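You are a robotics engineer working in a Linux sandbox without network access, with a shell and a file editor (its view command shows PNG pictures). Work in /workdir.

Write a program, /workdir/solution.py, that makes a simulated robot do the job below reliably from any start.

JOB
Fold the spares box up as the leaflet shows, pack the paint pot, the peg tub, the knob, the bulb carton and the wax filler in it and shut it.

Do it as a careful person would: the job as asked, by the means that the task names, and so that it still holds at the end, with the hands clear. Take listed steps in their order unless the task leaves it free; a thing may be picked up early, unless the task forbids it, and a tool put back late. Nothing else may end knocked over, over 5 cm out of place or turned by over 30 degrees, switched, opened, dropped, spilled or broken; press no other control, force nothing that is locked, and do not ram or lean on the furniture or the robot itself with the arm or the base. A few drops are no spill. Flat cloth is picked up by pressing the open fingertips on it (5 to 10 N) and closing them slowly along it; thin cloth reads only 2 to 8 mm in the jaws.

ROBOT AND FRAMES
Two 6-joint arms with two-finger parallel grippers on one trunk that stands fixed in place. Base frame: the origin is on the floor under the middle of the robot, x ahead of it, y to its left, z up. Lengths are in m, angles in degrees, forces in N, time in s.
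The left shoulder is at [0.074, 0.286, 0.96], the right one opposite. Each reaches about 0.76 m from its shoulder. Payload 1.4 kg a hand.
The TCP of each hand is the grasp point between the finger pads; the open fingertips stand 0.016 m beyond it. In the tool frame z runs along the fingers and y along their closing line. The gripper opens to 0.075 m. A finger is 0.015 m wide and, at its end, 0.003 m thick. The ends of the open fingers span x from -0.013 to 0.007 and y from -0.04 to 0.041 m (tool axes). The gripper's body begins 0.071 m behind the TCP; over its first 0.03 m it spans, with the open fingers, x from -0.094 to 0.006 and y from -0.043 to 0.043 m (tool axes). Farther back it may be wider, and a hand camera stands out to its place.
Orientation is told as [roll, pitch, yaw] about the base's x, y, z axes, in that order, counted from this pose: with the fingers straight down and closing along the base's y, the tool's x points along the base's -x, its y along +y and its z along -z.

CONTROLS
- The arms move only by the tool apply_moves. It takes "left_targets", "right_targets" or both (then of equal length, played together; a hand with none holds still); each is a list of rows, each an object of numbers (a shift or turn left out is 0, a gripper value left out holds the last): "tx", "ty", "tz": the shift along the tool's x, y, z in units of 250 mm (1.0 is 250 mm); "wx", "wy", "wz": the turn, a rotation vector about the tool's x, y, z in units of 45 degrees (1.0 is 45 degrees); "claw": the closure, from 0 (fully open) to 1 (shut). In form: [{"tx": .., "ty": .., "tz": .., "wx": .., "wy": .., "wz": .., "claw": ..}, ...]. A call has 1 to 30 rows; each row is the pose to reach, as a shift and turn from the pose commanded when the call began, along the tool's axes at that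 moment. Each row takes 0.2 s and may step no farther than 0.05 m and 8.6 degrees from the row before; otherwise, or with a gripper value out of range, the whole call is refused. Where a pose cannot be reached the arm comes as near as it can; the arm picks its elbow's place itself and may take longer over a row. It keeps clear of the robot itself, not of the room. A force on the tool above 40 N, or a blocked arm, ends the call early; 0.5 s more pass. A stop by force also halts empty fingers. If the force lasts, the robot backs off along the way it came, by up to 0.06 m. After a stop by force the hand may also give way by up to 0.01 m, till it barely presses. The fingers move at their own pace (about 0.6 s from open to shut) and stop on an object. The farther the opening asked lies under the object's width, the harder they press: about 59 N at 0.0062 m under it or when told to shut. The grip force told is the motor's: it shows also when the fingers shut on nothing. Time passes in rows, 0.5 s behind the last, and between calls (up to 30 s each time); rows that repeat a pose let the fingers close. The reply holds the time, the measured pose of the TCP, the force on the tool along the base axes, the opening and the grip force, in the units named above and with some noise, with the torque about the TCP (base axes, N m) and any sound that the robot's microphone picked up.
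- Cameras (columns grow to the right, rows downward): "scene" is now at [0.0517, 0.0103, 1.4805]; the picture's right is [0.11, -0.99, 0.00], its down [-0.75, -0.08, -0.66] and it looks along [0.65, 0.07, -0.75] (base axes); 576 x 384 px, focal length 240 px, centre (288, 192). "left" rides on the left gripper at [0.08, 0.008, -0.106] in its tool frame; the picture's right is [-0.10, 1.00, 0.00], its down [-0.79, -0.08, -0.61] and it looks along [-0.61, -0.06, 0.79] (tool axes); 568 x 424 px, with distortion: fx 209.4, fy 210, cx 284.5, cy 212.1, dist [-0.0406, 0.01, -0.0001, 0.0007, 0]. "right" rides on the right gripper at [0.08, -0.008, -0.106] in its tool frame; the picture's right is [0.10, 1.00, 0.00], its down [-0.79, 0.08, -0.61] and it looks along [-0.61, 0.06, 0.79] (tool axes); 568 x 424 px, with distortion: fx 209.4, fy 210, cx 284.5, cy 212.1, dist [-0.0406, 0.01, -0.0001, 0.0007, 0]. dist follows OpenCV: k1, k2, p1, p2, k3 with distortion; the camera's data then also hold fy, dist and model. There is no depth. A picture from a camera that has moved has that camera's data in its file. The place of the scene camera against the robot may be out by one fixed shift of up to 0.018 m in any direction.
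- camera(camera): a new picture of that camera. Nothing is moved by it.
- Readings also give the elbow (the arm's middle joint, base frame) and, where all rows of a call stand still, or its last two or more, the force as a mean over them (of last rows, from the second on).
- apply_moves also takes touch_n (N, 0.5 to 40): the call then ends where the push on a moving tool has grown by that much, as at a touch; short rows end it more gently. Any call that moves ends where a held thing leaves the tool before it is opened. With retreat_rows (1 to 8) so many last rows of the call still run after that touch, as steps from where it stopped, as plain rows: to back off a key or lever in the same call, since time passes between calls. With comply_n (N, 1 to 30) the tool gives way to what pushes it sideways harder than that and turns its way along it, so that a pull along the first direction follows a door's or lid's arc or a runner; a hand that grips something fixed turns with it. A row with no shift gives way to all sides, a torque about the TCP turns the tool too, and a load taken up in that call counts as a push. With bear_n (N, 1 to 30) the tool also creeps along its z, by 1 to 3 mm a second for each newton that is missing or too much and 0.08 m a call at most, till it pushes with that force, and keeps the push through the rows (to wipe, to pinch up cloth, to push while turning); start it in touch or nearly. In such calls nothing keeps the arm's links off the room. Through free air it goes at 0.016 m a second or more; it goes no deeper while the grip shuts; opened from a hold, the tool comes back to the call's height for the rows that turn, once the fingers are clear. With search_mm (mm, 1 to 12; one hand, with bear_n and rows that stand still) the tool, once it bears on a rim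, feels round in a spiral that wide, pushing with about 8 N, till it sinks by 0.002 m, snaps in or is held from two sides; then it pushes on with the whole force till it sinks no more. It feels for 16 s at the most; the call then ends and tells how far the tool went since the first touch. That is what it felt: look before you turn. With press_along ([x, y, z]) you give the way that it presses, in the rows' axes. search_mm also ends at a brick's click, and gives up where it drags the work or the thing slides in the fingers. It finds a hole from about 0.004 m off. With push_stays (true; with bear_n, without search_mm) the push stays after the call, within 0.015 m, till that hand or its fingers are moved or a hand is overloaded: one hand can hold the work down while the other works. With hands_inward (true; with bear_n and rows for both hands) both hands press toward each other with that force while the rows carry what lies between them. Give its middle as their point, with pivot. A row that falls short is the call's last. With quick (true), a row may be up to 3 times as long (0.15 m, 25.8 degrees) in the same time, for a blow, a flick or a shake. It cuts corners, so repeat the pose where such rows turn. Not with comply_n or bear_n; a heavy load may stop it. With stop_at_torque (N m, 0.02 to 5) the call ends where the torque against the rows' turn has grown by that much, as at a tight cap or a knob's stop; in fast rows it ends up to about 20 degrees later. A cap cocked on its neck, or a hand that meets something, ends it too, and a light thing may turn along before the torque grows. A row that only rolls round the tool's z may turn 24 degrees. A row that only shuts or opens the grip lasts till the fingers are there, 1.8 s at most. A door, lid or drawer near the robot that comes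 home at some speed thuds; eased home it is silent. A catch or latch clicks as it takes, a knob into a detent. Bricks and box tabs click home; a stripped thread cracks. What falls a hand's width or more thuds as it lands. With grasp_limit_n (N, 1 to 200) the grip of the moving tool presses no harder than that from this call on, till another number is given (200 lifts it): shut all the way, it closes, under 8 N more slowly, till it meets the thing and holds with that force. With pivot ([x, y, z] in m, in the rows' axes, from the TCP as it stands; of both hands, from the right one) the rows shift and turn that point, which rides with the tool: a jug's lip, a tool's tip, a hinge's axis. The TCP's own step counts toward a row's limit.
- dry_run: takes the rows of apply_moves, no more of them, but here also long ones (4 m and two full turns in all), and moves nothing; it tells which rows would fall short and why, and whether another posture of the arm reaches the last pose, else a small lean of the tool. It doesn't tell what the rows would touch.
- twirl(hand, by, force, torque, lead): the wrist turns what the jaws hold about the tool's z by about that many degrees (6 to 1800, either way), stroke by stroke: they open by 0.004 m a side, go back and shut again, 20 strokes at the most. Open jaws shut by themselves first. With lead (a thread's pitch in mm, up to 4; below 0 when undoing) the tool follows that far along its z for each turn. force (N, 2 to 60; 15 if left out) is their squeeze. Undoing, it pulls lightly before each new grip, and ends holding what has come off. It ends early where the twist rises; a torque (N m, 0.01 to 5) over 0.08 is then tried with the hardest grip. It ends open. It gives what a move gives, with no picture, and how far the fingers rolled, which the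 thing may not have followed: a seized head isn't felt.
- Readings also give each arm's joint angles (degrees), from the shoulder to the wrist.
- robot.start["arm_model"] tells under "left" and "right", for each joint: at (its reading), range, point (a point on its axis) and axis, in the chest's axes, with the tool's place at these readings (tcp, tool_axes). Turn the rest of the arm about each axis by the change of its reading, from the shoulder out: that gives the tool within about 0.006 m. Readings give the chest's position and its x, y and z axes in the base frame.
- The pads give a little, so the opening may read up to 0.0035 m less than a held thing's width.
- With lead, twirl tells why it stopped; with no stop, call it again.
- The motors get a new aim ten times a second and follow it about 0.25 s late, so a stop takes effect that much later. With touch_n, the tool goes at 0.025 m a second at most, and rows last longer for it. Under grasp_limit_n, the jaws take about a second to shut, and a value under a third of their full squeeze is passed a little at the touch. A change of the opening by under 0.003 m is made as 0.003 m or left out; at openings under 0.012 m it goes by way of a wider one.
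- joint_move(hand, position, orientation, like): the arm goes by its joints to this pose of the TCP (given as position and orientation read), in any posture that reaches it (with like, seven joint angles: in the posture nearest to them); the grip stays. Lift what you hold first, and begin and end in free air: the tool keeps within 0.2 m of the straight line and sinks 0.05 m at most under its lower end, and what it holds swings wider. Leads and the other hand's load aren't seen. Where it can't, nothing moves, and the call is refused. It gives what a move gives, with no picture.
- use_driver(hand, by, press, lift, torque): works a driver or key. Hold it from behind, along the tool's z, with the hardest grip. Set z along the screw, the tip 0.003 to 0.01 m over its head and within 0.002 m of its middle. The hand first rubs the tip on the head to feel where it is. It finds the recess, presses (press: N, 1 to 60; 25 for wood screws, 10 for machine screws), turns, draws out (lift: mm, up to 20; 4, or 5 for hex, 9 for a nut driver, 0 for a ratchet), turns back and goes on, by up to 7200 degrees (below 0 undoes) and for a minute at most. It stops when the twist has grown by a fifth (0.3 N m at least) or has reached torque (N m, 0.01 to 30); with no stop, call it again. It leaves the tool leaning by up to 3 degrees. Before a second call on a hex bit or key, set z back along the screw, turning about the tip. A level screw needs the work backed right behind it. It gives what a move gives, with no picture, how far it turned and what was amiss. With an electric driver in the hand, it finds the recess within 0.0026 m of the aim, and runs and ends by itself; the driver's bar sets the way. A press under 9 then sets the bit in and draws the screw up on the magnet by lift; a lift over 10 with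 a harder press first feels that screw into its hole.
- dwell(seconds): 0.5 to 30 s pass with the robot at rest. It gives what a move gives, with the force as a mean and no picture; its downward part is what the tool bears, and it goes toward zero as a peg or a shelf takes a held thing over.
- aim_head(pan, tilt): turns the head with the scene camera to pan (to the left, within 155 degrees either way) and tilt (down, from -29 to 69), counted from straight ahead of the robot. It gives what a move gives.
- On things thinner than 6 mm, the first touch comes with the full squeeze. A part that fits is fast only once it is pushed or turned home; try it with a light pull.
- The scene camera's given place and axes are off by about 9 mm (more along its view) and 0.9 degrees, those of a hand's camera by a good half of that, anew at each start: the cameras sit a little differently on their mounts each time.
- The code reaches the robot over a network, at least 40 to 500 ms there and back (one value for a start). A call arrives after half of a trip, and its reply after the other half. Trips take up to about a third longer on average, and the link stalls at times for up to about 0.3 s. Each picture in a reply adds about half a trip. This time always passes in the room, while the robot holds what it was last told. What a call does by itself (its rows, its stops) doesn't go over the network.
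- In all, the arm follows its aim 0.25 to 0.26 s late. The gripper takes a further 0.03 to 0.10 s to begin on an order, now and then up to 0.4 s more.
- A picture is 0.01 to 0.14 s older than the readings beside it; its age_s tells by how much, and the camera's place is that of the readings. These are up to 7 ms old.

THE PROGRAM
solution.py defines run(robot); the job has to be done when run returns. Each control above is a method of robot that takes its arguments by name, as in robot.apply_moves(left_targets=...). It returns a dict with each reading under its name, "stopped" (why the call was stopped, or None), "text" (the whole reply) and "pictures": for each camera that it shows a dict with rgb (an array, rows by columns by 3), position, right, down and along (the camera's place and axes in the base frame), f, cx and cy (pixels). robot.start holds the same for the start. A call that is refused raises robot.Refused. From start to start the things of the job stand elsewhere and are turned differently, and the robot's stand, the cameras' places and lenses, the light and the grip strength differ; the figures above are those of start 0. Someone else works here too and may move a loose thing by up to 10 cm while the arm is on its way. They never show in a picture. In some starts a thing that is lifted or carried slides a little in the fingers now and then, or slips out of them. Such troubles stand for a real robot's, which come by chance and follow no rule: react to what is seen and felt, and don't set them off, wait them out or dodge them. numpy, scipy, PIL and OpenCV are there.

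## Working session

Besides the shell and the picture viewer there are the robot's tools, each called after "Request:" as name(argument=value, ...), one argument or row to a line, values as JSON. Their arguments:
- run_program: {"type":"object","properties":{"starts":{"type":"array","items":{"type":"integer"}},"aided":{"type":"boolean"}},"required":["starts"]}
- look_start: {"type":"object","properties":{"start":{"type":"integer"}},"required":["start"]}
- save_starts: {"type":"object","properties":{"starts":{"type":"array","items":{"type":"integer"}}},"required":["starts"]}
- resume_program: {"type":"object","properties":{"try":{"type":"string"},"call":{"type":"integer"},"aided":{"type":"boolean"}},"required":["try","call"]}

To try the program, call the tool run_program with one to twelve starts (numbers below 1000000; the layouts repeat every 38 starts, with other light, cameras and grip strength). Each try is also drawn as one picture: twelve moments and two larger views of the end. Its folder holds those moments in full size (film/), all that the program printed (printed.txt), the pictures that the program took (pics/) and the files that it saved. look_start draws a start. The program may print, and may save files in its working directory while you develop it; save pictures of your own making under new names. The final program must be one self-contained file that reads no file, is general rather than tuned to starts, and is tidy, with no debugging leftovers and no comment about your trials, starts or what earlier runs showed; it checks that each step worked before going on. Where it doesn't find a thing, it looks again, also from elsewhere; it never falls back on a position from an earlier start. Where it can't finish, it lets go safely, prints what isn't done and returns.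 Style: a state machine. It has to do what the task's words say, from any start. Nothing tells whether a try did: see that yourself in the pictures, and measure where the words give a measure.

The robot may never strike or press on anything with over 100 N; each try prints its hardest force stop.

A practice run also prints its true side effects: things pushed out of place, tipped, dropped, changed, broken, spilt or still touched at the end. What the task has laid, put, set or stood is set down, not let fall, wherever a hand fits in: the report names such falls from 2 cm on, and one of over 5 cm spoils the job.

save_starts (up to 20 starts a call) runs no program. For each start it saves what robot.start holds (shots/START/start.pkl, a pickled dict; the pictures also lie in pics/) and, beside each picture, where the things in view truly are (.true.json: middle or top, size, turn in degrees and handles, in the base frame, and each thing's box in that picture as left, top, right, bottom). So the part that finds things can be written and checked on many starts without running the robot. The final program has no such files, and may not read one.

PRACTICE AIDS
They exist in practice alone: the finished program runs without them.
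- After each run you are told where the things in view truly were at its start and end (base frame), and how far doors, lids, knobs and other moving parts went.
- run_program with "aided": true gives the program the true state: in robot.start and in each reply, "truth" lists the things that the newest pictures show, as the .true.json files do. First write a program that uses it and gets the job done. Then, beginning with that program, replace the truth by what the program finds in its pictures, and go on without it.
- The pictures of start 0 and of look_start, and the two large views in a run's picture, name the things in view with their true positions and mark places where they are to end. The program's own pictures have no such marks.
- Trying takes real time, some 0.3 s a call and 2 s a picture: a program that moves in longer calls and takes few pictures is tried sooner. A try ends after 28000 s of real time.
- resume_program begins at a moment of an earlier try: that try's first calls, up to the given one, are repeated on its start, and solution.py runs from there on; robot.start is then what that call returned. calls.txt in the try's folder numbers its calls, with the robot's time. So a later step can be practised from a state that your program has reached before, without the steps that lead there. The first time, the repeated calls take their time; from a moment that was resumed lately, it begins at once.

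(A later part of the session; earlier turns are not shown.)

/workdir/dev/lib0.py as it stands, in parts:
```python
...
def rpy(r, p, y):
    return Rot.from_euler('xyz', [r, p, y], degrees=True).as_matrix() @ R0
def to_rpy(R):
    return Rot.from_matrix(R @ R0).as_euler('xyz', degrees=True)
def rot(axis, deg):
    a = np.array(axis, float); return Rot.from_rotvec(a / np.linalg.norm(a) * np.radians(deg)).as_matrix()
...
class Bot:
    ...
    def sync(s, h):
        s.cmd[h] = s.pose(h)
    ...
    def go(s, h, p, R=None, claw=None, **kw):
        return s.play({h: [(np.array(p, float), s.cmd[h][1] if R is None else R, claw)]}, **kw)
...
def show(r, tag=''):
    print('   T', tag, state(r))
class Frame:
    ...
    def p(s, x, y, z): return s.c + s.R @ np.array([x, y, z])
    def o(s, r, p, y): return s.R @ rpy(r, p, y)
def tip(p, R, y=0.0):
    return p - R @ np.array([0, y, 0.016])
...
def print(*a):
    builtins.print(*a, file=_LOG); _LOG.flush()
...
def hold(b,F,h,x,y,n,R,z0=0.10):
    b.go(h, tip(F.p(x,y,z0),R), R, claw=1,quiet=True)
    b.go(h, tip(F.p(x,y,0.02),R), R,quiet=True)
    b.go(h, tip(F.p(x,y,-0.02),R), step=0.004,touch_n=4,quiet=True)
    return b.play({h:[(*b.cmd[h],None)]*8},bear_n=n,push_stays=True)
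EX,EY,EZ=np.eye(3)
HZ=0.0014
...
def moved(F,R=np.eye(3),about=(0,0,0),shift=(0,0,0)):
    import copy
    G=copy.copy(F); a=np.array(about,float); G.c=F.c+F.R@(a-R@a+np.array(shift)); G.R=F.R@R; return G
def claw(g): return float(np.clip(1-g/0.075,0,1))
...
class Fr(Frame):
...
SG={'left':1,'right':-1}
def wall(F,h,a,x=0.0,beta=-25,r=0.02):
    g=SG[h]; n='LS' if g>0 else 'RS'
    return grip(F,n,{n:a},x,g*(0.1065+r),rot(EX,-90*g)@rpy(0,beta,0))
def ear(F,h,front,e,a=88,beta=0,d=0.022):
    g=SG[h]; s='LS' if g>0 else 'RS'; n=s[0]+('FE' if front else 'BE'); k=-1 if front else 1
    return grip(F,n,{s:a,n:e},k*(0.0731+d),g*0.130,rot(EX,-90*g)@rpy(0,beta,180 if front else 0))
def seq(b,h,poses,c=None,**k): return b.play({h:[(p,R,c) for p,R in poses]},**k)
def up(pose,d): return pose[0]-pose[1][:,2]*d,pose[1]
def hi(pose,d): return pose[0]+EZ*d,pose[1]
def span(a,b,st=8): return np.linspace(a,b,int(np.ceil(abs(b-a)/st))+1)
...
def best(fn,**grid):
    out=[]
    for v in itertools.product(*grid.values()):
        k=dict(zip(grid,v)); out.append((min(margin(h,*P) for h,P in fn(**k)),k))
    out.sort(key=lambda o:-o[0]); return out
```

```bash
cd /workdir; cat runs/027_start14/log.txt
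```

```text
378 l [374 191 776] lag [2 2 1] [0 0 0] F [-3  1  1] g1.9  ([0.388, 0.079, 0.742], -80.0, 0) LBE=-1 LFE=-1 LS=78 RS=1
[[ 78.    -0.04  -1.04   2.2    0.26]
 [ 60.     0.05   0.04   1.1   -0.08]
 [ 45.     0.07   0.43   1.9   -0.04]
 [ 60.    -0.08  -0.85  -0.5    0.55]
 [ 78.    -0.07  -1.16  -0.6    0.3 ]
 [ 95.    -0.08  -0.08   0.5    0.29]
 [110.    -0.11   0.72  -0.4    0.2 ]
 [125.    -0.07  -0.18   0.8    0.51]
 [110.     0.01  -0.26  -0.1    0.22]
 [ 95.    -0.06  -0.8    0.8    0.5 ]
 [ 78.    -0.02  -0.97   0.9    0.54]]
   T 78 ([0.382, 0.105, 0.905], -81.0, 39) BW=-1 LBE=-1 LFE=-1 LS=40 RS=1
[-0.6, 0.0, -1.3]
   T 50 ([0.387, 0.089, 0.932], -80.0, 23) BW=-1 LBE=-1 LFE=-1 LS=29 RS=1
[2.5, -0.5, -0.2]
   T 25 ([0.391, 0.088, 0.932], -80.0, 24) BW=-1 LBE=-1 LFE=-1 LS=3 RS=1
[-1.5, -0.2, -0.6]
   T 10 ([0.396, 0.087, 0.933], -79.0, 25) BW=-1 LBE=-1 LFE=-1 LS=-14 RS=1
[0.0, -0.3, 1.0]
```

```bash
cd /workdir
cat dev/lib0.py - > solution.py <<'E'
def run(robot):
    b = Bot(robot)
    cam=lambda c: robot.camera(camera=c)
    F=Frame(cam('scene'))
    L,Rr='left','right'
    def W(F,a,c=None,**k): return seq(b,L,[wall(F,L,a,0.01,-15)],c,**k)
    W(F,78,0.5,quiet=True); W(F,78,1,quiet=True)
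    F=Fr(0.39,0.05,10); W(F,85)
    hold(b,F,Rr,0.0,-0.124,16,F.o(20,-15,0))
    def lift(a): return wall(moved(F,rot(EX,a),(0,-0.1065,HZ)),L,85-0.7*a,0.01,-15)
    for a0,a1 in ((0,20),(20,40),(40,58)):
        seq(b,L,[lift(a) for a in span(a0,a1)]); show(cam('scene'))
    robot.dwell(seconds=3)
    seq(b,L,[lift(a) for a in span(58,0)],quiet=True)
    b.sync(Rr); seq(b,Rr,[hi(b.cmd[Rr],0.09)])
    r=cam('scene'); show(r); F=Frame(r)
    R=F.o(48,0,0)@rot(EY,15); print(to_rpy(R))
    R=wall(F,Rr,42,beta=-20)[1]
    y=0.015*np.sign((F.R.T@R[:,1])[2])*-1
    def T(Y,z): return tip(F.p(0,-Y,z),R,y),R
    seq(b,Rr,[T(0.175,0.06),T(0.175,0.015)],claw(0.03),quiet=True)
    seq(b,Rr,[T(0.175,0.003),T(0.14,0.003),T(0.130,0.012)]); cam(Rr)
    P=wall(F,Rr,42,beta=-20,r=0.02)
    seq(b,Rr,[P]); seq(b,Rr,[P],1)
    P=b.cmd[L]; seq(b,L,[P],0.4,quiet=True); seq(b,L,[up(P,0.05),hi(up(P,0.1),0.03)],quiet=True)
    seq(b,L,[(np.array([0.36,0.34,0.9]),rpy(0,-15,0))],quiet=True)
    for a in (50,60,75,90,105,120,136):
        r=seq(b,Rr,[wall(F,Rr,a,r=0.02)],quiet=True); r=robot.dwell(seconds=0.5); print(a,F.R.T@r['right_ft_torque'],F.R.T@r['right_contact_force'])
    show(robot.dwell(seconds=8))
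    for a in (120,105,90,75,60,75,86):
        r=seq(b,Rr,[wall(F,Rr,a,r=0.02)],quiet=True); r=robot.dwell(seconds=0.5); print(a,F.R.T@r['right_ft_torque'],F.R.T@r['right_contact_force'])
    show(cam('scene'))
E
python3 dev/fake.py 14 solution.py "d['spares box'].update(centre=[.39,.05,.74],yaw=-80)">/dev/null; tail -1 log.txt
```

```text
   T  
```

Request:
resume_program(
  try="021_start14",
  call=158,
  aided=true,
)

```text
start 14: the program ran to its end; ended at 399 s after 20 calls; force stops 1, the hardest at 43 N; side effects: spares left side is still touched; picture: runs/028_start14/film.png
truly, at the start (base frame, m): spares box middle [0.395, 0.037, 0.741], turned -74.0 degrees; paint pot middle [0.708, -0.201, 0.77], turned -90.0 degrees; spares box inside top [0.396, 0.037, 0.743], turned -74.0 degrees; peg tub middle [0.686, -0.285, 0.765], turned -90.0 degrees; knob middle [0.621, -0.201, 0.766], turned -90.0 degrees; bulb carton middle [0.591, -0.283, 0.768], turned -82.0 degrees; wax filler middle [0.518, -0.221, 0.762], turned -95.0 degrees; spares box wall top middle [0.272, 0.002, 0.741], turned to -0.0 degrees (shut 90.0, open 0.0); spares box front wall middle [0.298, 0.009, 0.741], turned to -0.0 degrees (shut 90.0, open 0.0); spares box inner wall middle [0.247, -0.006, 0.741], turned to 0.0 degrees (shut 90.0, open 0.0); spares box left front ear middle [0.26, 0.133, 0.741], turned to -0.0 degrees (shut 90.0, open 0.0); spares box right front ear middle [0.332, -0.116, 0.741], turned to -0.0 degrees (shut 90.0, open 0.0); spares box left side middle [0.358, 0.162, 0.741], turned to 0.0 degrees (shut 90.0, open 0.0); spares box right side middle [0.431, -0.088, 0.741], turned to 0.0 degrees (shut 90.0, open 0.0); spares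 box back wall middle [0.491, 0.065, 0.741], turned to -0.0 degrees (shut 90.0, open 0.0); spares box left back ear middle [0.454, 0.189, 0.741], turned to 0.0 degrees (shut 90.0, open 0.0)
truly, at the end (base frame, m): spares box middle [0.392, 0.056, 0.743], turned -80.0 degrees; paint pot middle [0.708, -0.201, 0.77], turned -90.0 degrees; spares box inside top [0.393, 0.057, 0.745], turned -80.0 degrees; peg tub middle [0.686, -0.285, 0.765], turned -90.0 degrees; knob middle [0.621, -0.201, 0.766], turned -90.0 degrees; bulb carton middle [0.591, -0.283, 0.768], turned -82.0 degrees; wax filler middle [0.518, -0.221, 0.762], turned -95.0 degrees; spares box left side middle [0.372, 0.163, 0.768], turned to 85.4 degrees (shut 90.0, open 0.0); spares box right side middle [0.415, -0.071, 0.745], turned to 10.2 degrees (shut 90.0, open 0.0); spares box left back ear middle [0.47, 0.181, 0.768], turned to -0.5 degrees (shut 90.0, open 0.0); spares box right back ear middle [0.513, -0.053, 0.745], turned to 0.3 degrees (shut 90.0, open 0.0); spares box left front ear middle [0.271, 0.144, 0.768], turned to -0.8 degrees (shut 90.0, open 0.0); spares box right front ear middle [0.314, -0.09, 0.745], turned to 0.1 degrees (shut 90.0, open 0.0); spares box back wall middle [0.49, 0.074, 0.743], turned to 0.0 degrees (shut 90.0, open 0.0); spares box front wall middle [0.293, 0.038, 0.744], turned to 1.0 degrees (shut 90.0, open 0.0); spares box wall top middle [0.266, 0.033, 0.744], turned to -0.1 degrees (shut 90.0, open 0.0)
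truly, parts that move: spares box wall top turns from 90 (shut) to 0 (open) degrees: -0 at the start, -0.1 to -0 on the way, -0.1 at the end; spares box front wall turns from 90 (shut) to 0 (open) degrees: -0 at the start, -0 to 1.1 on the way, 1 at the end; spares box inner wall turns from 90 (shut) to 0 (open) degrees: 0 at the start, 0 to 0 on the way, 0 at the end; spares box left front ear turns from 90 (shut) to 0 (open) degrees: -0 at the start, -0.8 to -0 on the way, -0.8 at the end; spares box right front ear turns from 90 (shut) to 0 (open) degrees: -0 at the start, -0 to 0.1 on the way, 0.1 at the end; spares box left side turns from 90 (shut) to 0 (open) degrees: 0 at the start, 0 to 85.5 on the way, 85.4 at the end; spares box right side turns from 90 (shut) to 0 (open) degrees: 0 at the start, 0 to 40.6 on the way, 10.2 at the end; spares box back wall turns from 90 (shut) to 0 (open) degrees: -0 at the start, -0.1 to 11.7 on the way, 0 at the end
```

```bash
cd /workdir; cat runs/028_start14/log.txt; tail -4 runs/028_start14/calls.txt | cut -c1-100
```

```text
378 l [376 159 777] lag [0 0 0] [1 0 0] F [-2  2  1] g1.9  ([0.391, 0.052, 0.742], -80.0, 0) LBE=-1 LFE=-1 LS=85 RS=1
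384 r [410 -76 762] lag [ 0 -3  3] [ 1 -1  0] F [-4 -5 13] g0.0  ([0.392, 0.053, 0.742], -80.0, 0) LBE=-1 LFE=-1 LS=85
385 l [380 144 844] lag [ 0 -2  5] [0 0 0] F [ 1  2 -5] g1.9  ([0.393, 0.048, 0.776], -80.0, 18) BW=3 LFE=-1 LS=73 RS=18
   T  BW=3 LFE=-1 LS=73 RS=18
387 l [386 106 910] lag [ 1 -3  3] [0 0 0] F [-3  2 -3] g1.9  ([0.396, 0.031, 0.81], -80.0, 39) BW=10 LFE=-1 LS=59 RS=36
   T  BW=10 LFE=-1 LS=59 RS=36
388 l [395  61 958] lag [  1 -11  -1] [-2 -1  0] F [-5  5 -2] g1.9  ([0.401, 0.01, 0.839], -80.0, 54) BW=12 LFE=-1 LS=51 RS=40
   T  BW=12 LFE=-1 LS=51 RS=40
396 r [412 -65 823] lag [-1 -7 29] [ 0  2 -1] F [ 1  0 -2] g0.0  ([0.392, 0.057, 0.743], -80.0, 1) FW=1 LFE=-1 LS=86 RS=10
   T  FW=1 LFE=-1 LS=86 RS=10
[48.9857  9.973  21.2617]
   STOP stopped in row 4 (right hand): the force on the tool passed its limit at 43 N (the readings are from after the stop); the commanded pose is now the measured one ([0.391, 0.056, 0.743], -80.0, 1) FW=1 LFE=-1 LS=85 RS=10
175 395.6 s apply_moves
176 395.7 s camera
177 397.5 s apply_moves
178 398.9 s apply_moves
```

```bash
cd /workdir; sed -n '/^def run/,$p' runs/019_start14/solution.py; cat runs/019_start14/log.txt | cut -c1-170; sed -n '/^def run/,$p' runs/018_start14/solution.py | head -30; cat runs/018_start14/log.txt | cut -c1-170 | head -20
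```

```text
def run(robot):
    b = Bot(robot)
    cam=lambda c: robot.camera(camera=c)
    b.go('left',b.cmd['left'][0]+[0,0.03,0.01],quiet=True)
    F=Frame(cam('scene'))
    hold(b,F,'right',0,0.0,14,F.o(20,0,0))
    F=Frame(b.last)
    Rf=rot(EX,-90)@rpy(0,0,0)
    G=lambda a,r=0.02,side=0:grip(F,'LS',{'LS':a},-0.01,0.1065+r,Rf,side)
    R=G(42)[1]; g=0.03
    def at(y,z,**k): return b.go('left',tip(F.p(-0.01,y,z)+off,R,g/2),R,**k)
    off=0
    at(0.175,0.05,claw=claw(g),quiet=True); at(0.175,0.015,quiet=True); at(0.175,-0.02,step=0.004,touch_n=4)
    off=b.cmd['left'][0]-tip(F.p(-0.01,0.175,0),R,g/2); print(off)
    at(0.138,-0.001,step=0.008); cam('left')
    at(0.130,0.022,step=0.008); at(0.122,0.04,step=0.008); cam('left')
    at(0.112,0.02,step=0.008); cam('left')
    p,R=G(45); b.go('left',p+off,R,claw=1); cam('left')
    b.sync('right'); b.go('right',b.cmd['right'][0]+F.R@[0,-0.1,0.1],quiet=True)
    for a in (60,80,100,118):
        p,R=G(a); r=b.go('left',p+off,R)
        if r['stopped']: return
    cam('left')
    p,R=G(90); b.go('left',p+off,R); b.go('left',p+off,R,claw=0.6); cam('left')
49 r [400  31 761] lag [ 1 -5  3] [0 0 0] F [-2 -5  9] g0.0  ([0.397, 0.034, 0.741], -74.0, 0) LS=8
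53 l [337 203 765] lag [0 0 0] [0 0 0] F [ 0  1 -1] g30.0 row 5 (left hand): the force on the too ([0.398, 0.036, 0.741], -74.0, 0) LS=8
[-0.0013  0.0019  0.003 ]
54 l [348 173 765] lag [-1 -6 -1] [-1  0 -1] F [-3  2  3] g30.0  LS=11
56 l [349 167 777] lag [ 1 -7 10] [-3  0 -1] F [ 1  0 -4] g30.2  LS=27
57 l [350 162 789] lag [  2 -10  16] [-4  0 -1] F [ 0  2 -4] g30.2  LS=42
58 l [351 154 775] lag [  4 -12  10] [-4 -1 -1] F [-1  4  0] g30.2  LS=36
60 l [350 161 769] lag [ 0 -1  1] [0 0 0] F [-2  2  2] g2.2  ([0.398, 0.037, 0.741], -74.0, 0) LS=46
62 l [354 151 775] lag [-2  2  0] [1 1 0] F [ 1  1 -2] g2.2  ([0.399, 0.034, 0.742], -75.0, 0) LS=59
64 l [357 139 782] lag [-2  2 -2] [1 1 0] F [-2  1  0] g2.2  ([0.399, 0.034, 0.743], -75.0, 1) LS=78 RS=1
65 l [360 128 780] lag [-1  2  0] [1 1 0] F [-3  2  2] g2.2  ([0.4, 0.034, 0.742], -75.0, 1) LS=98 RS=1
66 l [364 118 777] lag [-2  2  0] [1 1 0] F [-3  3  1] g2.2  ([0.401, 0.036, 0.742], -74.0, 0) LS=116 RS=1
67 l [359 134 780] lag [-3  1  0] [0 1 0] F [ 3 -2  0] g1.9  ([0.398, 0.036, 0.742], -74.0, 0) LS=90 RS=1
68 l [358 135 780] lag [-2  0  1] [0 1 0] F [1 0 0] g30.0  ([0.4, 0.029, 0.742], -74.0, 0) LS=63 RS=1
def run(robot):
    b = Bot(robot)
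    cam=lambda c: robot.camera(camera=c)
    F=Frame(robot.start)
    robot.aim_head(pan=0,tilt=62)
    hold(b,F,'left',0,0.126,18,F.o(-20,0,0))
    F=Frame(b.last)
    RR=F.o(8,0,0)
    b.go('right', tip(F.p(0,-0.172,0.12),RR,-0.0375), RR, claw=0,quiet=True)
    b.go('right', tip(F.p(0,-0.172,0.015),RR,-0.0375),quiet=True)
    b.go('right', tip(F.p(0,-0.172,-0.02),RR,-0.0375), step=0.004,touch_n=4,quiet=True)
    p0=b.cmd['right'][0]+RR@np.array([0,-0.0375,0.016]); off=p0-F.p(0,-0.172,0)
    def at(a,push,dz=0,**k):
        r=0.26; t=np.radians(a); R=F.o(8,-0.6*a,0)
        return b.go('right', tip(F.p(0,0.1065-r*np.cos(t)+push*np.cos(t/2),r*np.sin(t)+dz-0.5*push*np.sin(t))+off,R,-0.0375),R,step=0.008,**k)
    at(0,0.0,-0.002,quiet=True); at(0,0.035,-0.002)
    for a in (10,20,30,40,47,54):
        r=at(a,0.035+a*0.0002)
    for a in (45,35,25,18): at(a,0.03,quiet=True)
    at(10,0.03);at(5,0.025,quiet=True);at(3,-0.02,quiet=True)
    b.go('right',b.cmd['right'][0]+[0,0,0.1],quiet=True)
    b.sync('left'); b.go('left',b.cmd['left'][0]+F.R@[0,0.02,0.08])
    F=Frame(cam('scene'))
    # take the left side
    Rf=rot(EX,-90)@rpy(0,0,0)
    G=lambda a,r=0.025,F=F:grip(F,'LS',{'LS':a},-0.01,0.1065+r,Rf)
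    p,R=G(42)
    b.go('left',p+F.R@[0,0.04,0.05],R,claw=claw(0.034),quiet=True)
    b.go('left',p+F.R@[0,0.04,0.012],R,quiet=True)
    b.go('left',p+F.R@[0,0.04,-0.02],R,step=0.004,touch_n=4)
8 l [360 159 757] lag [-1  4  2] [1 0 0] F [-4  5 15] g0.0  ([0.396, 0.035, 0.741], -74.0, 0) 
17 r [427 -69 759] lag [-7 24  0] [3 1 0] F [-2 -7  1] g75.1  ([0.397, 0.033, 0.741], -74.0, 0) RS=1
19 r [424 -67 794] lag [-8 27  9] [5 1 0] F [ 3 -4  0] g75.1  ([0.397, 0.034, 0.755], -74.0, 7) BW=2 FW=1 LS=7 RS=2
20 r [420 -58 836] lag [-10  30   7] [6 1 1] F [ 4 -4  0] g75.1  ([0.396, 0.037, 0.771], -74.0, 16) BW=4 FW=1 LS=16 RS=4
22 r [413 -43 873] lag [-11  34   7] [7 1 1] F [ 2 -6  2] g75.1  ([0.394, 0.042, 0.786], -74.0, 25) BW=7 FW=1 LS=24 RS=5
24 r [405 -24 908] lag [-12  40   5] [8 2 3] F [ 2 -6  2] g75.1  ([0.392, 0.05, 0.8], -74.0, 33) BW=9 FW=1 LS=33 RS=6
26 r [398  -8 929] lag [-12  44   3] [9 2 3] F [ 0 -9  3] g75.1  ([0.39, 0.055, 0.809], -74.0, 39) BW=11 FW=1 LS=38 RS=8
27 r [376  55 946] lag [2 5 4] [1 0 0] F [-2 -3 -1] g75.1  ([0.397, 0.031, 0.743], -74.0, 1) LW=1 LS=1
35 r [418 -47 803] lag [0 0 0] [0 1 0] F [-1  0  2] g75.1  ([0.397, 0.03, 0.743], -74.0, 1) LS=1
41 l [353 169 810] lag [ 3  7 27] [-1  0  1] F [ 0  0 -2] g0.0  ([0.396, 0.031, 0.742], -74.0, 0) LS=8
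44 l [334 195 768] lag [0 0 0] [0 0 0] F [ 0  1 -1] g34.0 row 2 (left hand): the force on the too LS=8
dz -0.001134354860713116
46 l [348 161 768] lag [ 1 -1  2] [0 0 0] F [-1 -1  1] g34.0  ([0.401, 0.022, 0.742], -73.0, 0) LS=9
47 l [349 159 771] lag [-1  1 -1] [0 0 0] F [0 1 2] g2.7  ([0.403, 0.011, 0.742], -74.0, 0) LS=25
48 l [354 146 780] lag [-3  5 -5] [2 1 0] F [-1  1  4] g2.7  ([0.404, 0.004, 0.741], -74.0, 0) LS=36
49 l [356 138 779] lag [0 0 0] [0 0 0] F [ 2  0 -1] g0.0 row 3 (left hand): the held thing left  ([0.408, -0.008, 0.742], -75.0, 0) LS=12
50 l [359 124 782] lag [ 0 -1 -2] [0 0 0] F [-1  2  1] g0.0  LS=12
52 l [362 113 778] lag [ 0 -1 -2] [0 0 0] F [-3  3  0] g0.0  LS=12
53 l [356 132 781] lag [ 1 -1  2] [-1  0  0] F [ 1 -1  0] g0.0  LS=12
54 l [356 132 781] lag [ 1 -1  2] [-1  0  0] F [1 0 0] g30.0  LS=12
```

```bash
cd /workdir; cat >> dev/lib0.py <<'E'
def unpin(b,h,d=0.10):
    b.sync(h); b.go(h,b.cmd[h][0]+EZ*(d+0.02),quiet=True); b.sync(h)
def take_side(b,F,h,beta=-20,x=0.0):
    g=SG[h]; R=wall(F,h,42,beta=beta)[1]; y=-0.015*np.sign(R[2,1]); off=0
    def at(Y,z): return tip(F.p(x,g*Y,z)+off,R,y),R
    seq(b,h,[at(0.175,0.06),at(0.175,0.018)],claw(0.03),quiet=True); seq(b,h,[at(0.175,-0.02)],step=0.004,touch_n=4,quiet=True)
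    off=EZ*(b.cmd[h][0]-at(0.175,0)[0])[2]; print('off',off)
    seq(b,h,[at(0.138,-0.001),at(0.130,0.022),at(0.122,0.04),at(0.112,0.02)],step=0.008)
    P=wall(F,h,45,x,beta); return seq(b,h,[(P[0]+off*0.5,P[1])],1)
E
cat dev/lib0.py - > solution.py <<'E'
def run(robot):
    b = Bot(robot)
    cam=lambda c: robot.camera(camera=c)
    L,Rr='left','right'
    F=Frame(cam('scene'))
    take_side(b,F,Rr)
    P=b.cmd[L]; seq(b,L,[P],0.4,quiet=True); seq(b,L,[up(P,0.05),hi(up(P,0.1),0.03)],quiet=True)
    seq(b,L,[(np.array([0.36,0.34,0.9]),rpy(0,-15,0))],quiet=True)
    for a in (50,60,75,90,105,120,136,0,120,105,90,75,60,75,86):
        if a==0: show(robot.dwell(seconds=8)); continue
        r=seq(b,Rr,[wall(F,Rr,a,r=0.02)],quiet=True); r=robot.dwell(seconds=0.5); print(a,(F.R.T@r['right_ft_torque']).round(2),(F.R.T@r['right_contact_force']).round(1))
    r=cam('scene'); show(r); F=Frame(r)
    for k in (-1,1):
        R=F.o(-15,0,0)
        def at(e,z=0.012,r=0.04): 
            t=np.radians(e); return tip(F.p(k*(0.0731+r*np.cos(t)),0.1065-r*np.sin(t),z),R),R
        seq(b,L,[at(-35,0.09,0.05),at(-35,r=0.05)],1,quiet=True)
        for e0,e1 in((-35,15),(15,45),(45,90),(90,130)):
            seq(b,L,[at(e) for e in span(e0,e1)]); cam(L)
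        show(robot.dwell(seconds=6))
        seq(b,L,[at(e) for e in span(130,70)]+[at(70,0.09)]); show(cam('scene'))
E
python3 dev/fake.py 14 solution.py "d['spares box'].update(centre=[.392,.056,.74],yaw=-80)">/dev/null; tail -1 log.txt
```

```text
UNREACHABLE left -22.36322659525635 (array([0.2728, 0.0259, 1.0297]), array([-0.2, -0.6, -0.2]), array([47.0118, 24.94  , 62.4657, 92.0378, 90.3006, 46.8093]))Traceback (most recent call last):
  File "/workdir/dev/fake.py", line 29, in <module>
    runpy.run_path(sys.argv[2] if len(sys.argv)>2 else '/workdir/solution.py')['run'](Fake(int(sys.argv[1])))
    ~~~~~~~~~~~~~~~~~~~~~~~~~~~~~~~~~~~~~~~~~~~~~~~~~~~~~~~~~~~~~~~~~~~~~~~~~~~~~~~~~^^^^^^^^^^^^^^^^^^^^^^^^
  File "solution.py", line 180, in run
    P=b.cmd[L]; seq(b,L,[P],0.4,quiet=True); seq(b,L,[up(P,0.05),hi(up(P,0.1),0.03)],quiet=True)
                                             ~~~^^^^^^^^^^^^^^^^^^^^^^^^^^^^^^^^^^^^^^^^^^^^^^^^
  File "solution.py", line 155, in seq
    def seq(b,h,poses,c=None,**k): return b.play({h:[(p,R,c) for p,R in poses]},**k)
                                          ~~~~~~^^^^^^^^^^^^^^^^^^^^^^^^^^^^^^^^^^^^
  File "solution.py", line 65, in play
    print('UNREACHABLE', h, m, [(p, to_rpy(R), ik(h, p, R)) for p, R, c in dense[h] if margin(h, p, R) < 0][0]); raise RuntimeError('unreachable')
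                                                                                                                 ^^^^^^^^^^^^^^^^^^^^^^^^^^^^^^^^^
RuntimeError: unreachable
```

Request:
resume_program(
  try="028_start14",
  call=176,
  aided=true,
)

```text
start 14: the program crashed; ended at 446 s after 38 calls; force stops 0; side effects: spares right side is still touched; picture: runs/029_start14/film.png
truly, at the start (base frame, m): spares box middle [0.395, 0.037, 0.741], turned -74.0 degrees; paint pot middle [0.708, -0.201, 0.77], turned -90.0 degrees; spares box inside top [0.396, 0.037, 0.743], turned -74.0 degrees; peg tub middle [0.686, -0.285, 0.765], turned -90.0 degrees; knob middle [0.621, -0.201, 0.766], turned -90.0 degrees; bulb carton middle [0.591, -0.283, 0.768], turned -82.0 degrees; wax filler middle [0.518, -0.221, 0.762], turned -95.0 degrees; spares box wall top middle [0.272, 0.002, 0.741], turned to -0.0 degrees (shut 90.0, open 0.0); spares box front wall middle [0.298, 0.009, 0.741], turned to -0.0 degrees (shut 90.0, open 0.0); spares box inner wall middle [0.247, -0.006, 0.741], turned to 0.0 degrees (shut 90.0, open 0.0); spares box left front ear middle [0.26, 0.133, 0.741], turned to -0.0 degrees (shut 90.0, open 0.0); spares box right front ear middle [0.332, -0.116, 0.741], turned to -0.0 degrees (shut 90.0, open 0.0); spares box left side middle [0.358, 0.162, 0.741], turned to 0.0 degrees (shut 90.0, open 0.0); spares box right side middle [0.431, -0.088, 0.741], turned to 0.0 degrees (shut 90.0, open 0.0); spares box back wall middle [0.491, 0.065, 0.741], turned to -0.0 degrees (shut 90.0, open 0.0); spares box left back ear middle [0.454, 0.189, 0.741], turned to 0.0 degrees (shut 90.0, open 0.0)
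truly, at the end (base frame, m): spares box middle [0.397, 0.05, 0.747], turned -84.0 degrees; paint pot middle [0.708, -0.201, 0.77], turned -90.0 degrees; spares box inside top [0.398, 0.05, 0.748], turned -84.0 degrees; peg tub middle [0.686, -0.285, 0.765], turned -90.0 degrees; knob middle [0.621, -0.201, 0.766], turned -90.0 degrees; bulb carton middle [0.591, -0.283, 0.768], turned -82.0 degrees; wax filler middle [0.518, -0.221, 0.762], turned -95.0 degrees; spares box right side middle [0.407, -0.057, 0.77], turned to 86.6 degrees (shut 90.0, open 0.0); spares box right back ear middle [0.506, -0.047, 0.776], turned to -1.2 degrees (shut 90.0, open 0.0); spares box right front ear middle [0.306, -0.069, 0.764], turned to -1.3 degrees (shut 90.0, open 0.0); spares box front wall middle [0.297, 0.039, 0.742], turned to 2.2 degrees (shut 90.0, open 0.0); spares box back wall middle [0.496, 0.061, 0.752], turned to -1.1 degrees (shut 90.0, open 0.0); spares box wall top middle [0.27, 0.036, 0.742], turned to 1.4 degrees (shut 90.0, open 0.0); spares box inner wall middle [0.244, 0.033, 0.742], turned to 1.1 degrees (shut 90.0, open 0.0); spares box right lid wing middle [0.607, -0.047, 0.756], turned to 1.4 degrees (shut 90.0, open 0.0); spares box left side middle [0.383, 0.161, 0.77], turned to 77.7 degrees (shut 90.0, open 0.0)
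truly, parts that move: spares box wall top turns from 90 (shut) to 0 (open) degrees: -0 at the start, -0.1 to 2 on the way, 1.4 at the end; spares box front wall turns from 90 (shut) to 0 (open) degrees: -0 at the start, -0 to 2.3 on the way, 2.2 at the end; spares box inner wall turns from 90 (shut) to 0 (open) degrees: 0 at the start, 0 to 1.1 on the way, 1.1 at the end; spares box left front ear turns from 90 (shut) to 0 (open) degrees: -0 at the start, -0.8 to -0 on the way, -0.8 at the end; spares box right front ear turns from 90 (shut) to 0 (open) degrees: -0 at the start, -3.1 to 0.1 on the way, -1.3 at the end; spares box left side turns from 90 (shut) to 0 (open) degrees: 0 at the start, 0 to 93.7 on the way, 77.7 at the end; spares box right side turns from 90 (shut) to 0 (open) degrees: 0 at the start, 0 to 136.3 on the way, 86.6 at the end; spares box back wall turns from 90 (shut) to 0 (open) degrees: -0 at the start, -1.5 to 11.7 on the way, -1.1 at the end
Traceback (most recent call last):
  File "solution.py", line 190, in run
    seq(b,L,[at(-35,0.09,0.05),at(-35,r=0.05)],1,quiet=True)
    ~~~^^^^^^^^^^^^^^^^^^^^^^^^^^^^^^^^^^^^^^^^^^^^^^^^^^^^^
  File "solution.py", line 155, in seq
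    def seq(b,h,poses,c=None,**k): return b.play({h:[(p,R,c) for p,R in poses]},**k)
                                          ~~~~~~^^^^^^^^^^^^^^^^^^^^^^^^^^^^^^^^^^^^
  File "solution.py", line 65, in play
    print('UNREACHABLE', h, m, [(p, to_rpy(R), ik(h, p, R)) for p, R, c in dense[h] if margin(h, p, R) < 0][0]); raise RuntimeError('unreachable')
                                                                                                                 ^^^^^^^^^^^^^^^^^^^^^^^^^^^^^^^^^
RuntimeError: unreachable
```

```bash
cd /workdir; cat runs/029_start14/log.txt
```

```text
off [0.     0.     0.0098]
403 r [409 -60 791] lag [-3  5  0] [1 1 1] F [ 0 -1  0] g30.0  ([0.391, 0.061, 0.756], -79.0, 6) FW=1 LFE=-1 LS=94 RS=16
404 r [409 -67 777] lag [ 1 -6 -6] [-1  2 -2] F [-2  1  2] g2.4  ([0.389, 0.055, 0.749], -79.0, 2) FW=1 LFE=-1 LS=88 RS=42
50 [ 0.23 -0.06  0.09] [-0.  -0.8 -0.1]
60 [0.18 0.09 0.03] [ 0.  -0.4 -0.7]
75 [ 0.18  0.16 -0.09] [ 0.2 -0.   0.6]
90 [ 0.2   0.33 -0.07] [ 1.3 -0.   1.2]
105 [ 0.19  0.18 -0.08] [-0.6 -0.3  0.7]
120 [ 0.15  0.18 -0.09] [-0.6  0.2  1. ]
136 [ 0.13  0.19 -0.1 ] [ 0.6 -0.1  0.1]
   T  ([0.39, 0.056, 0.75], -77.0, 5) BW=-2 FW=2 IW=1 LS=78 RBE=-3 RFE=-3 RW=1 RS=136 WT=2
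120 [0.05 0.21 0.04] [0.7 1.5 0.3]
105 [-0.    0.16  0.03] [0.9 1.6 0.9]
90 [-0.02  0.38  0.09] [1.5 0.8 1.6]
75 [-0.04  0.16  0.08] [ 0.1 -0.7 -0.1]
60 [-0.01  0.03  0.02] [ 0.2 -0.7  1.4]
75 [0.04 0.18 0.03] [ 0.  -0.9  0.1]
86 [ 0.08  0.17 -0.08] [-1.2 -0.2  1.1]
   T  ([0.397, 0.05, 0.747], -84.0, 3) BW=-1 FW=2 IW=1 LS=78 RBE=-1 RFE=-1 RW=1 RS=87 WT=1
UNREACHABLE left -14.425151635831531 (array([0.269 , 0.1766, 0.7935]), array([-15.,   0.,   6.]), array([ 17.0123,  14.0713, 138.0102,  21.9386,  76.2184,  23.7357]))
```

```bash
cd /workdir; tail -3 runs/029_start14/calls.txt; cat dev/lib0.py - > solution.py <<'E'
def run(robot):
    b = Bot(robot)
    cam=lambda c: robot.camera(camera=c)
    L,Rr='left','right'
    def regrip(h):
        P=b.cmd[h]; seq(b,h,[P],0.75,quiet=True); seq(b,h,[P],1)
    def ears(h,F):
      g=SG[h]
      for k in (-1,1):
        R=F.o(-15*g,0,0)@rot(EZ,g*(70 if k<0 else 0))
        def at(e,z=0.012,r=0.04): 
            t=np.radians(e); return tip(F.p(k*(0.0731+r*np.cos(t)),g*(0.1065-r*np.sin(t)),z),R),R
        seq(b,h,[hi(b.cmd[h],0.02),at(-35,0.09,0.05),at(-35,r=0.05)],1,quiet=True)
        for e0,e1 in((-35,15),(15,45),(45,90),(90,130)):
            seq(b,h,[at(e) for e in span(e0,e1)]); cam(h)
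        show(robot.dwell(seconds=6))
        seq(b,h,[at(e) for e in span(130,70)]+[at(70,0.09)]); show(cam('scene'))
    regrip(Rr); F=Frame(cam('scene')); ears(L,F)
    F=Frame(cam('scene')); P=wall(F,L,80,0.0,-15)
    seq(b,L,[up(P,0.07),P],0.4,quiet=True); seq(b,L,[P],1); seq(b,L,[wall(F,L,88,0.0,-15)])
    P=b.cmd[Rr]; seq(b,Rr,[P],0.5,quiet=True); seq(b,Rr,[up(P,0.07)],quiet=True)
    F=Frame(cam('scene')); ears(Rr,F)
E
sed -i 's/^runpy.run_path.*/f=Fake(int(sys.argv[1]))\nif __import__("os").environ.get("HOME_POSE"):\n    for h,g in (("left",1),("right",-1)): f.start[h+"_position"]=f.s[h+"_position"]=[0.38,0.15*g,0.8]\nrunpy.run_path(sys.argv[2] if len(sys.argv)>2 else "\/workdir\/solution.py")["run"](f)/' dev/fake.py
HOME_POSE=1 python3 dev/fake.py 14 solution.py "d['spares box'].update(centre=[.397,.05,.74],yaw=-84)">/dev/null; tail -1 log.txt
```

```text
212 445.0 s apply_moves
213 446.1 s dwell
214 446.2 s camera
UNREACHABLE right -99 (array([ 0.502 , -0.0716,  0.8477]), array([14.8681, -2.0073, 13.5158]), None)Traceback (most recent call last):
  File "/workdir/dev/fake.py", line 32, in <module>
    runpy.run_path(sys.argv[2] if len(sys.argv)>2 else "/workdir/solution.py")["run"](f)
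    ~~~~~~~~~~~~~~~~~~~~~~~~~~~~~~~~~~~~~~~~~~~~~~~~~~~~~~~~~~~~~~~~~~~~~~~~~~~~~~~~~^^^
  File "solution.py", line 195, in run
    F=Frame(cam('scene')); ears(Rr,F)
                           ~~~~^^^^^^
  File "solution.py", line 186, in ears
    seq(b,h,[hi(b.cmd[h],0.02),at(-35,0.09,0.05),at(-35,r=0.05)],1,quiet=True)
    ~~~^^^^^^^^^^^^^^^^^^^^^^^^^^^^^^^^^^^^^^^^^^^^^^^^^^^^^^^^^^^^^^^^^^^^^^^
  File "solution.py", line 155, in seq
    def seq(b,h,poses,c=None,**k): return b.play({h:[(p,R,c) for p,R in poses]},**k)
                                          ~~~~~~^^^^^^^^^^^^^^^^^^^^^^^^^^^^^^^^^^^^
  File "solution.py", line 65, in play
    print('UNREACHABLE', h, m, [(p, to_rpy(R), ik(h, p, R)) for p, R, c in dense[h] if margin(h, p, R) < 0][0]); raise RuntimeError('unreachable')
                                                                                                                 ^^^^^^^^^^^^^^^^^^^^^^^^^^^^^^^^^
RuntimeError: unreachable
```

```bash
cd /workdir; sed -i 's/R=F.o(-15\*g,0,0)@/R=F.o(-15*g,0 if k<0 else -15,0)@/' solution.py; HOME_POSE=1 python3 dev/fake.py 14 solution.py "d['spares box'].update(centre=[.397,.05,.74],yaw=-84)">/dev/null 2>&1; tail -1 log.txt
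```

```text
   T  
```

Request:
resume_program(
  try="029_start14",
  call=214,
  aided=true,
)

```text
start 14: the program ran to its end; ended at 538 s after 58 calls; force stops 0; side effects: spares right back ear is still touched; spares left side is still touched; picture: runs/030_start14/film.png
truly, at the start (base frame, m): spares box middle [0.395, 0.037, 0.741], turned -74.0 degrees; paint pot middle [0.708, -0.201, 0.77], turned -90.0 degrees; spares box inside top [0.396, 0.037, 0.743], turned -74.0 degrees; peg tub middle [0.686, -0.285, 0.765], turned -90.0 degrees; knob middle [0.621, -0.201, 0.766], turned -90.0 degrees; bulb carton middle [0.591, -0.283, 0.768], turned -82.0 degrees; wax filler middle [0.518, -0.221, 0.762], turned -95.0 degrees; spares box wall top middle [0.272, 0.002, 0.741], turned to -0.0 degrees (shut 90.0, open 0.0); spares box front wall middle [0.298, 0.009, 0.741], turned to -0.0 degrees (shut 90.0, open 0.0); spares box inner wall middle [0.247, -0.006, 0.741], turned to 0.0 degrees (shut 90.0, open 0.0); spares box left front ear middle [0.26, 0.133, 0.741], turned to -0.0 degrees (shut 90.0, open 0.0); spares box right front ear middle [0.332, -0.116, 0.741], turned to -0.0 degrees (shut 90.0, open 0.0); spares box left side middle [0.358, 0.162, 0.741], turned to 0.0 degrees (shut 90.0, open 0.0); spares box right side middle [0.431, -0.088, 0.741], turned to 0.0 degrees (shut 90.0, open 0.0); spares box back wall middle [0.491, 0.065, 0.741], turned to -0.0 degrees (shut 90.0, open 0.0); spares box left back ear middle [0.454, 0.189, 0.741], turned to 0.0 degrees (shut 90.0, open 0.0)
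truly, at the end (base frame, m): spares box middle [0.391, 0.05, 0.771], turned -83.0 degrees; paint pot middle [0.708, -0.201, 0.77], turned -90.0 degrees; spares box inside top [0.393, 0.051, 0.772], turned -83.0 degrees; peg tub middle [0.686, -0.285, 0.765], turned -90.0 degrees; knob middle [0.621, -0.201, 0.766], turned -90.0 degrees; bulb carton middle [0.591, -0.283, 0.768], turned -82.0 degrees; wax filler middle [0.518, -0.221, 0.762], turned -95.0 degrees; spares box left side middle [0.378, 0.152, 0.767], turned to 106.3 degrees (shut 90.0, open 0.0); spares box right back ear middle [0.503, -0.034, 0.82], turned to 2.8 degrees (shut 90.0, open 0.0); spares box right side middle [0.404, -0.048, 0.821], turned to 84.9 degrees (shut 90.0, open 0.0); spares box left back ear middle [0.477, 0.162, 0.766], turned to 5.5 degrees (shut 90.0, open 0.0); spares box left front ear middle [0.277, 0.139, 0.768], turned to 0.6 degrees (shut 90.0, open 0.0); spares box right lid wing middle [0.602, -0.038, 0.805], turned to 0.9 degrees (shut 90.0, open 0.0); spares box back wall middle [0.491, 0.063, 0.77], turned to -0.3 degrees (shut 90.0, open 0.0); spares box front wall middle [0.292, 0.038, 0.771], turned to -1.3 degrees (shut 90.0, open 0.0); spares box lid middle [0.584, 0.077, 0.774], turned to 4.8 degrees (shut 90.0, open 0.0)
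truly, parts that move: spares box wall top turns from 90 (shut) to 0 (open) degrees: -0 at the start, -0.1 to 2 on the way, 1.1 at the end; spares box front wall turns from 90 (shut) to 0 (open) degrees: -0 at the start, -6 to 2.3 on the way, -1.3 at the end; spares box inner wall turns from 90 (shut) to 0 (open) degrees: 0 at the start, 0 to 2.9 on the way, 1.2 at the end; spares box left front ear turns from 90 (shut) to 0 (open) degrees: -0 at the start, -0.8 to 10.6 on the way, 0.6 at the end; spares box right front ear turns from 90 (shut) to 0 (open) degrees: -0 at the start, -3.1 to 10.1 on the way, 1.5 at the end; spares box left side turns from 90 (shut) to 0 (open) degrees: 0 at the start, 0 to 123.9 on the way, 106.3 at the end; spares box right side turns from 90 (shut) to 0 (open) degrees: 0 at the start, 0 to 136.3 on the way, 84.9 at the end; spares box back wall turns from 90 (shut) to 0 (open) degrees: -0 at the start, -1.5 to 2.2 on the way, -0.3 at the end
```

```bash
cd /workdir; cat runs/030_start14/log.txt
```

```text
448 r [405 -51 778] lag [-1  2  0] [0 0 0] F [-2 -1  1] g1.9  ([0.396, 0.048, 0.742], -83.0, 0) FW=1 IW=1 LS=78 RBE=-1 RFE=-1 RW=1 RS=87 WT=1
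454 l [270 145 770] lag [  2 -11  -2] [-2  0  0] F [-2  3  3] g0.0  FW=-2 IW=1 LFE=10 LS=107 RBE=-1 RFE=-1 RS=87
455 l [272 137 769] lag [ 14 -20  -1] [-4 -2  0] F [-2  4  3] g0.0  ([0.395, 0.048, 0.743], -83.0, 1) BW=1 FW=-5 IW=2 LFE=10 LS=118 RBE=-1 RFE=-1 RS=87 WT=1
457 l [282 135 769] lag [ 33 -25  -1] [-5 -7  0] F [-4  5  4] g0.0  ([0.399, 0.044, 0.744], -84.0, 2) BW=2 FW=-6 IW=3 LFE=11 LS=124 RBE=-1 RFE=-1 RS=88 WT=2
459 l [319 136 770] lag [ 20 -15  -2] [-4 -4  0] F [-1  2  3] g0.0  ([0.403, 0.036, 0.743], -84.0, 1) BW=1 FW=-2 IW=1 LFE=1 LS=120 RBE=-1 RFE=-1 RS=90 WT=1
   T  ([0.403, 0.035, 0.743], -84.0, 1) BW=1 FW=-2 IW=1 LFE=1 LS=119 RBE=-1 RFE=-1 RS=90 WT=1
469 l [301 114 846] lag [ 0 -4  0] [-1  0  0] F [ 0  0 -1] g0.0  ([0.4, 0.039, 0.743], -83.0, 1) BW=1 FW=-1 IW=1 LFE=1 LS=78 RBE=-1 RFE=-1 RS=89 WT=1
   T  BW=1 FW=-1 IW=1 LFE=1 LS=78 RBE=-1 RFE=-1 RS=89 WT=1
474 l [491 163 771] lag [-1 -2 -4] [0 0 0] F [-2  2 -1] g0.0  ([0.4, 0.04, 0.743], -83.0, 1) BW=1 FW=-1 LBE=5 LW=1 LS=85 RBE=-1 RFE=-1 RS=89
476 l [491 152 770] lag [ -8 -10  -3] [-1  1 -1] F [3 2 1] g0.0  BW=1 FW=-1 LBE=18 LW=1 LS=94 RBE=-1 RFE=-1 RS=89
478 l [480 147 772] lag [-25 -20  -5] [-3  5 -2] F [5 3 0] g0.0  ([0.397, 0.034, 0.743], -81.0, 1) FW=-1 LBE=18 LW=1 LS=97 LID=1 RBE=-1 RFE=-1 RS=91
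480 l [451 150 770] lag [-22 -18  -3] [-3  4 -2] F [2 4 0] g0.0  ([0.396, 0.033, 0.743], -81.0, 1) BW=1 FW=-1 LBE=7 LW=1 LS=95 RBE=-1 RFE=-1 RS=91
   T  ([0.396, 0.033, 0.742], -81.0, 1) BW=1 FW=-1 LBE=7 LW=1 LS=95 RBE=-1 RFE=-1 RS=91
489 l [467 139 839] lag [ 2 -9  6] [-2  0  0] F [ 0  2 -1] g0.0  ([0.402, 0.032, 0.766], -84.0, 13) BW=2 FW=-1 LBE=6 LW=1 LS=89 RBE=-2 RFE=-1 RS=103 WT=1
   T  BW=2 FW=-1 LBE=6 LW=1 LS=89 RBE=-2 RFE=-1 RS=103 WT=1
493 l [388 149 777] lag [-2 -6 -1] [-1  1 -1] F [0 2 0] g2.2  ([0.393, 0.041, 0.742], -83.0, 0) LBE=6 LFE=1 LS=82 RBE=-1 RFE=-1 RS=90 WT=1
494 l [389 145 778] lag [-3 -6 -1] [-1  1 -1] F [-2  3  0] g2.2  ([0.394, 0.041, 0.742], -83.0, 0) LBE=6 LFE=1 LS=89 RBE=-1 RFE=-1 RS=90 WT=1
502 r [295 -83 766] lag [-1  9  2] [2 0 0] F [ 0 -3  1] g0.0  ([0.391, 0.039, 0.743], -84.0, 0) FW=-1 IW=1 LBE=6 LFE=1 LS=89 RFE=10 RS=104
503 r [294 -76 765] lag [ 9 21  2] [ 4 -2  0] F [-2 -3  3] g0.0  ([0.391, 0.039, 0.743], -84.0, 1) FW=-3 IW=2 LBE=6 LFE=1 LW=1 LS=89 RFE=10 RS=114 WT=1
506 r [304 -67 764] lag [25 27  4] [ 7 -5  0] F [-2 -4  4] g0.0  ([0.393, 0.043, 0.744], -83.0, 1) FW=-5 IW=2 LBE=6 LFE=1 LW=1 LS=90 RFE=8 RS=127 WT=2
507 r [345 -62 766] lag [11 16  2] [ 4 -2  0] F [-3 -3  1] g0.0  ([0.395, 0.046, 0.743], -83.0, 1) FW=-2 IW=1 LBE=6 LFE=1 LS=91 RBE=-1 RFE=1 RS=123 WT=1
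   T  FW=-2 IW=1 LBE=6 LFE=1 LS=91 RBE=-1 RFE=1 RS=123 WT=1
517 r [318 -49 839] lag [-2  5  7] [2 1 0] F [ 1 -1 -2] g0.0  ([0.389, 0.043, 0.744], -84.0, 1) BW=1 FW=-1 IW=1 LBE=6 LFE=1 LW=2 LS=90 RFE=2 RS=81 WT=1
   T  BW=1 FW=-1 IW=1 LBE=6 LFE=1 LW=2 LS=90 RFE=2 RS=81 WT=1
523 r [516 -53 768] lag [-3  5 -1] [1 1 0] F [-2 -2  1] g0.0  ([0.389, 0.041, 0.744], -84.0, 1) BW=1 FW=-1 LBE=6 LFE=1 LS=90 RBE=8 RW=1 RS=87 WT=1
524 r [514 -44 768] lag [-14  13  -1] [2 2 1] F [ 1 -2  2] g0.0  BW=1 FW=-1 LBE=6 LFE=1 LS=90 RBE=12 RW=1 RS=95
526 r [500 -42 769] lag [-29  20  -2] [3 5 2] F [ 5 -2  1] g0.0  ([0.385, 0.045, 0.744], -86.0, 1) FW=-1 LBE=6 LFE=1 LS=91 LID=1 RBE=12 RW=1 RS=99
528 r [467 -50 765] lag [-21  15   2] [3 4 2] F [ 4 -2  0] g0.0  ([0.382, 0.046, 0.743], -86.0, 1) BW=1 FW=-1 LBE=6 LFE=1 LS=91 RBE=5 RW=1 RS=97
   T  ([0.381, 0.046, 0.743], -86.0, 1) BW=1 FW=-1 LBE=6 LFE=1 LS=91 RBE=4 RW=1 RS=97
538 r [486 -36 833] lag [-2 13 12] [4 0 0] F [ 0 -1 -1] g0.0  ([0.391, 0.05, 0.771], -83.0, 15) FW=-1 LBE=6 LFE=1 LS=106 LID=5 RBE=3 RW=1 RS=85
   T  FW=-1 LBE=6 LFE=1 LS=106 LID=5 RBE=3 RW=1 RS=85
```

```bash
cd /workdir
cat dev/lib0.py - > solution.py <<'E'
def run(robot):
    b = Bot(robot)
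    cam=lambda c: robot.camera(camera=c)
    L,Rr='left','right'
    def regrip(h):
        P=b.cmd[h]; seq(b,h,[P],0.75,quiet=True); seq(b,h,[P],1)
    def ears(h,F):
      g=SG[h]
      for front in (1,0):
        e0=45; a=76
        def fn(beta): return [(h,P) for P in [hi(ear(F,h,front,e0,a,beta),0.07)]+[ear(F,h,front,e,a,beta) for e in (e0,90,140)]]
        m,k=best(fn,beta=[0,-10,10,-20,20])[0]; print(m,k); beta=k['beta']
        E=lambda e:ear(F,h,front,e,a,beta)
        P=(E(15)[0],E(e0)[1])
        seq(b,h,[hi(b.cmd[h],0.02),hi(P,0.07),up(P,0.04),P],0.3,quiet=True); cam(h); seq(b,h,[P],1); seq(b,h,[E(e0)])
        seq(b,h,[E(e) for e in span(e0,90)]); cam(h)
        seq(b,h,[E(e) for e in span(90,140)]); show(robot.dwell(seconds=6)); cam(h)
        seq(b,h,[E(e) for e in span(130,85)],quiet=True)
        P=b.cmd[h]; seq(b,h,[P],0.7,quiet=True); seq(b,h,[up(P,0.06)]); show(cam('scene'))
    F=Fr(0.42,0.05,12); seq(b,Rr,[wall(F,Rr,84)],quiet=True)
    regrip(Rr); F=Frame(cam('scene')); ears(L,F)
    F=Frame(cam('scene')); P=wall(F,L,80,0.0,-15)
    seq(b,L,[up(P,0.07),P],0.4,quiet=True); seq(b,L,[P],1)
    P=b.cmd[Rr]; seq(b,Rr,[P],0.5,quiet=True); seq(b,Rr,[up(P,0.07)],quiet=True)
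    F=Fr(0.42,0.03,0); seq(b,L,[wall(F,L,84,0.0,-15)],quiet=True); regrip(L)
    F=Frame(cam('scene')); ears(Rr,F)
E
for y in -78 -90; do HOME_POSE=1 python3 dev/fake.py 14 solution.py "d['spares box'].update(centre=[.42,.04,.74],yaw=$y)">/dev/null 2>&1; grep -E 'beta|UNRE' log.txt; done
```

```text
32.23708994657072 {'beta': 0}
12.529292262882421 {'beta': 0}
15.282024797932706 {'beta': 10}
-8.984560263751192 {'beta': -10}
UNREACHABLE right -99 (array([ 0.5328, -0.0497,  0.8507]), array([ 10.4682, -19.6915,  54.3012]), None)
22.305853697291056 {'beta': 10}
-0.6785584612461264 {'beta': 0}
UNREACHABLE left -0.6785584612461264 (array([0.4762, 0.1423, 0.7831]), array([  10.8131,   -8.9461, -140.8484]), array([  20.7427,   40.215 ,   96.317 ,   38.4215,   76.9242, -118.6786]))
```

```bash
cd /workdir; sed -i 's/F=Fr(0.42,0.03,0)/F=Fr(0.385,0.02,0)/; s/hi(P,0.07),up(P,0.04)/hi(P,0.055),up(P,0.04)/; s/a,beta),0.07)/a,beta),0.055)/; s/up(P,0.06)\]); show/up(P,0.05)]); show/' solution.py; sed 's/F=Frame(cam(.scene.)); ears(Rr,F)/ears(Rr,F)/; s/F=Frame(cam(.scene.)); ears(L,F)/ears(L,F)/' solution.py > tmp/s.py;  HOME_POSE=1 python3 dev/fake.py 14 tmp/s.py "d['spares box'].update(centre=[.42,.05,.74],yaw=-78)">/dev/null 2>&1; grep -E 'beta|UNRE' log.txt
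```

```text
32.23708994657072 {'beta': 0}
11.192316156065644 {'beta': 10}
22.162359578093326 {'beta': -10}
9.280738739211301 {'beta': 0}
```

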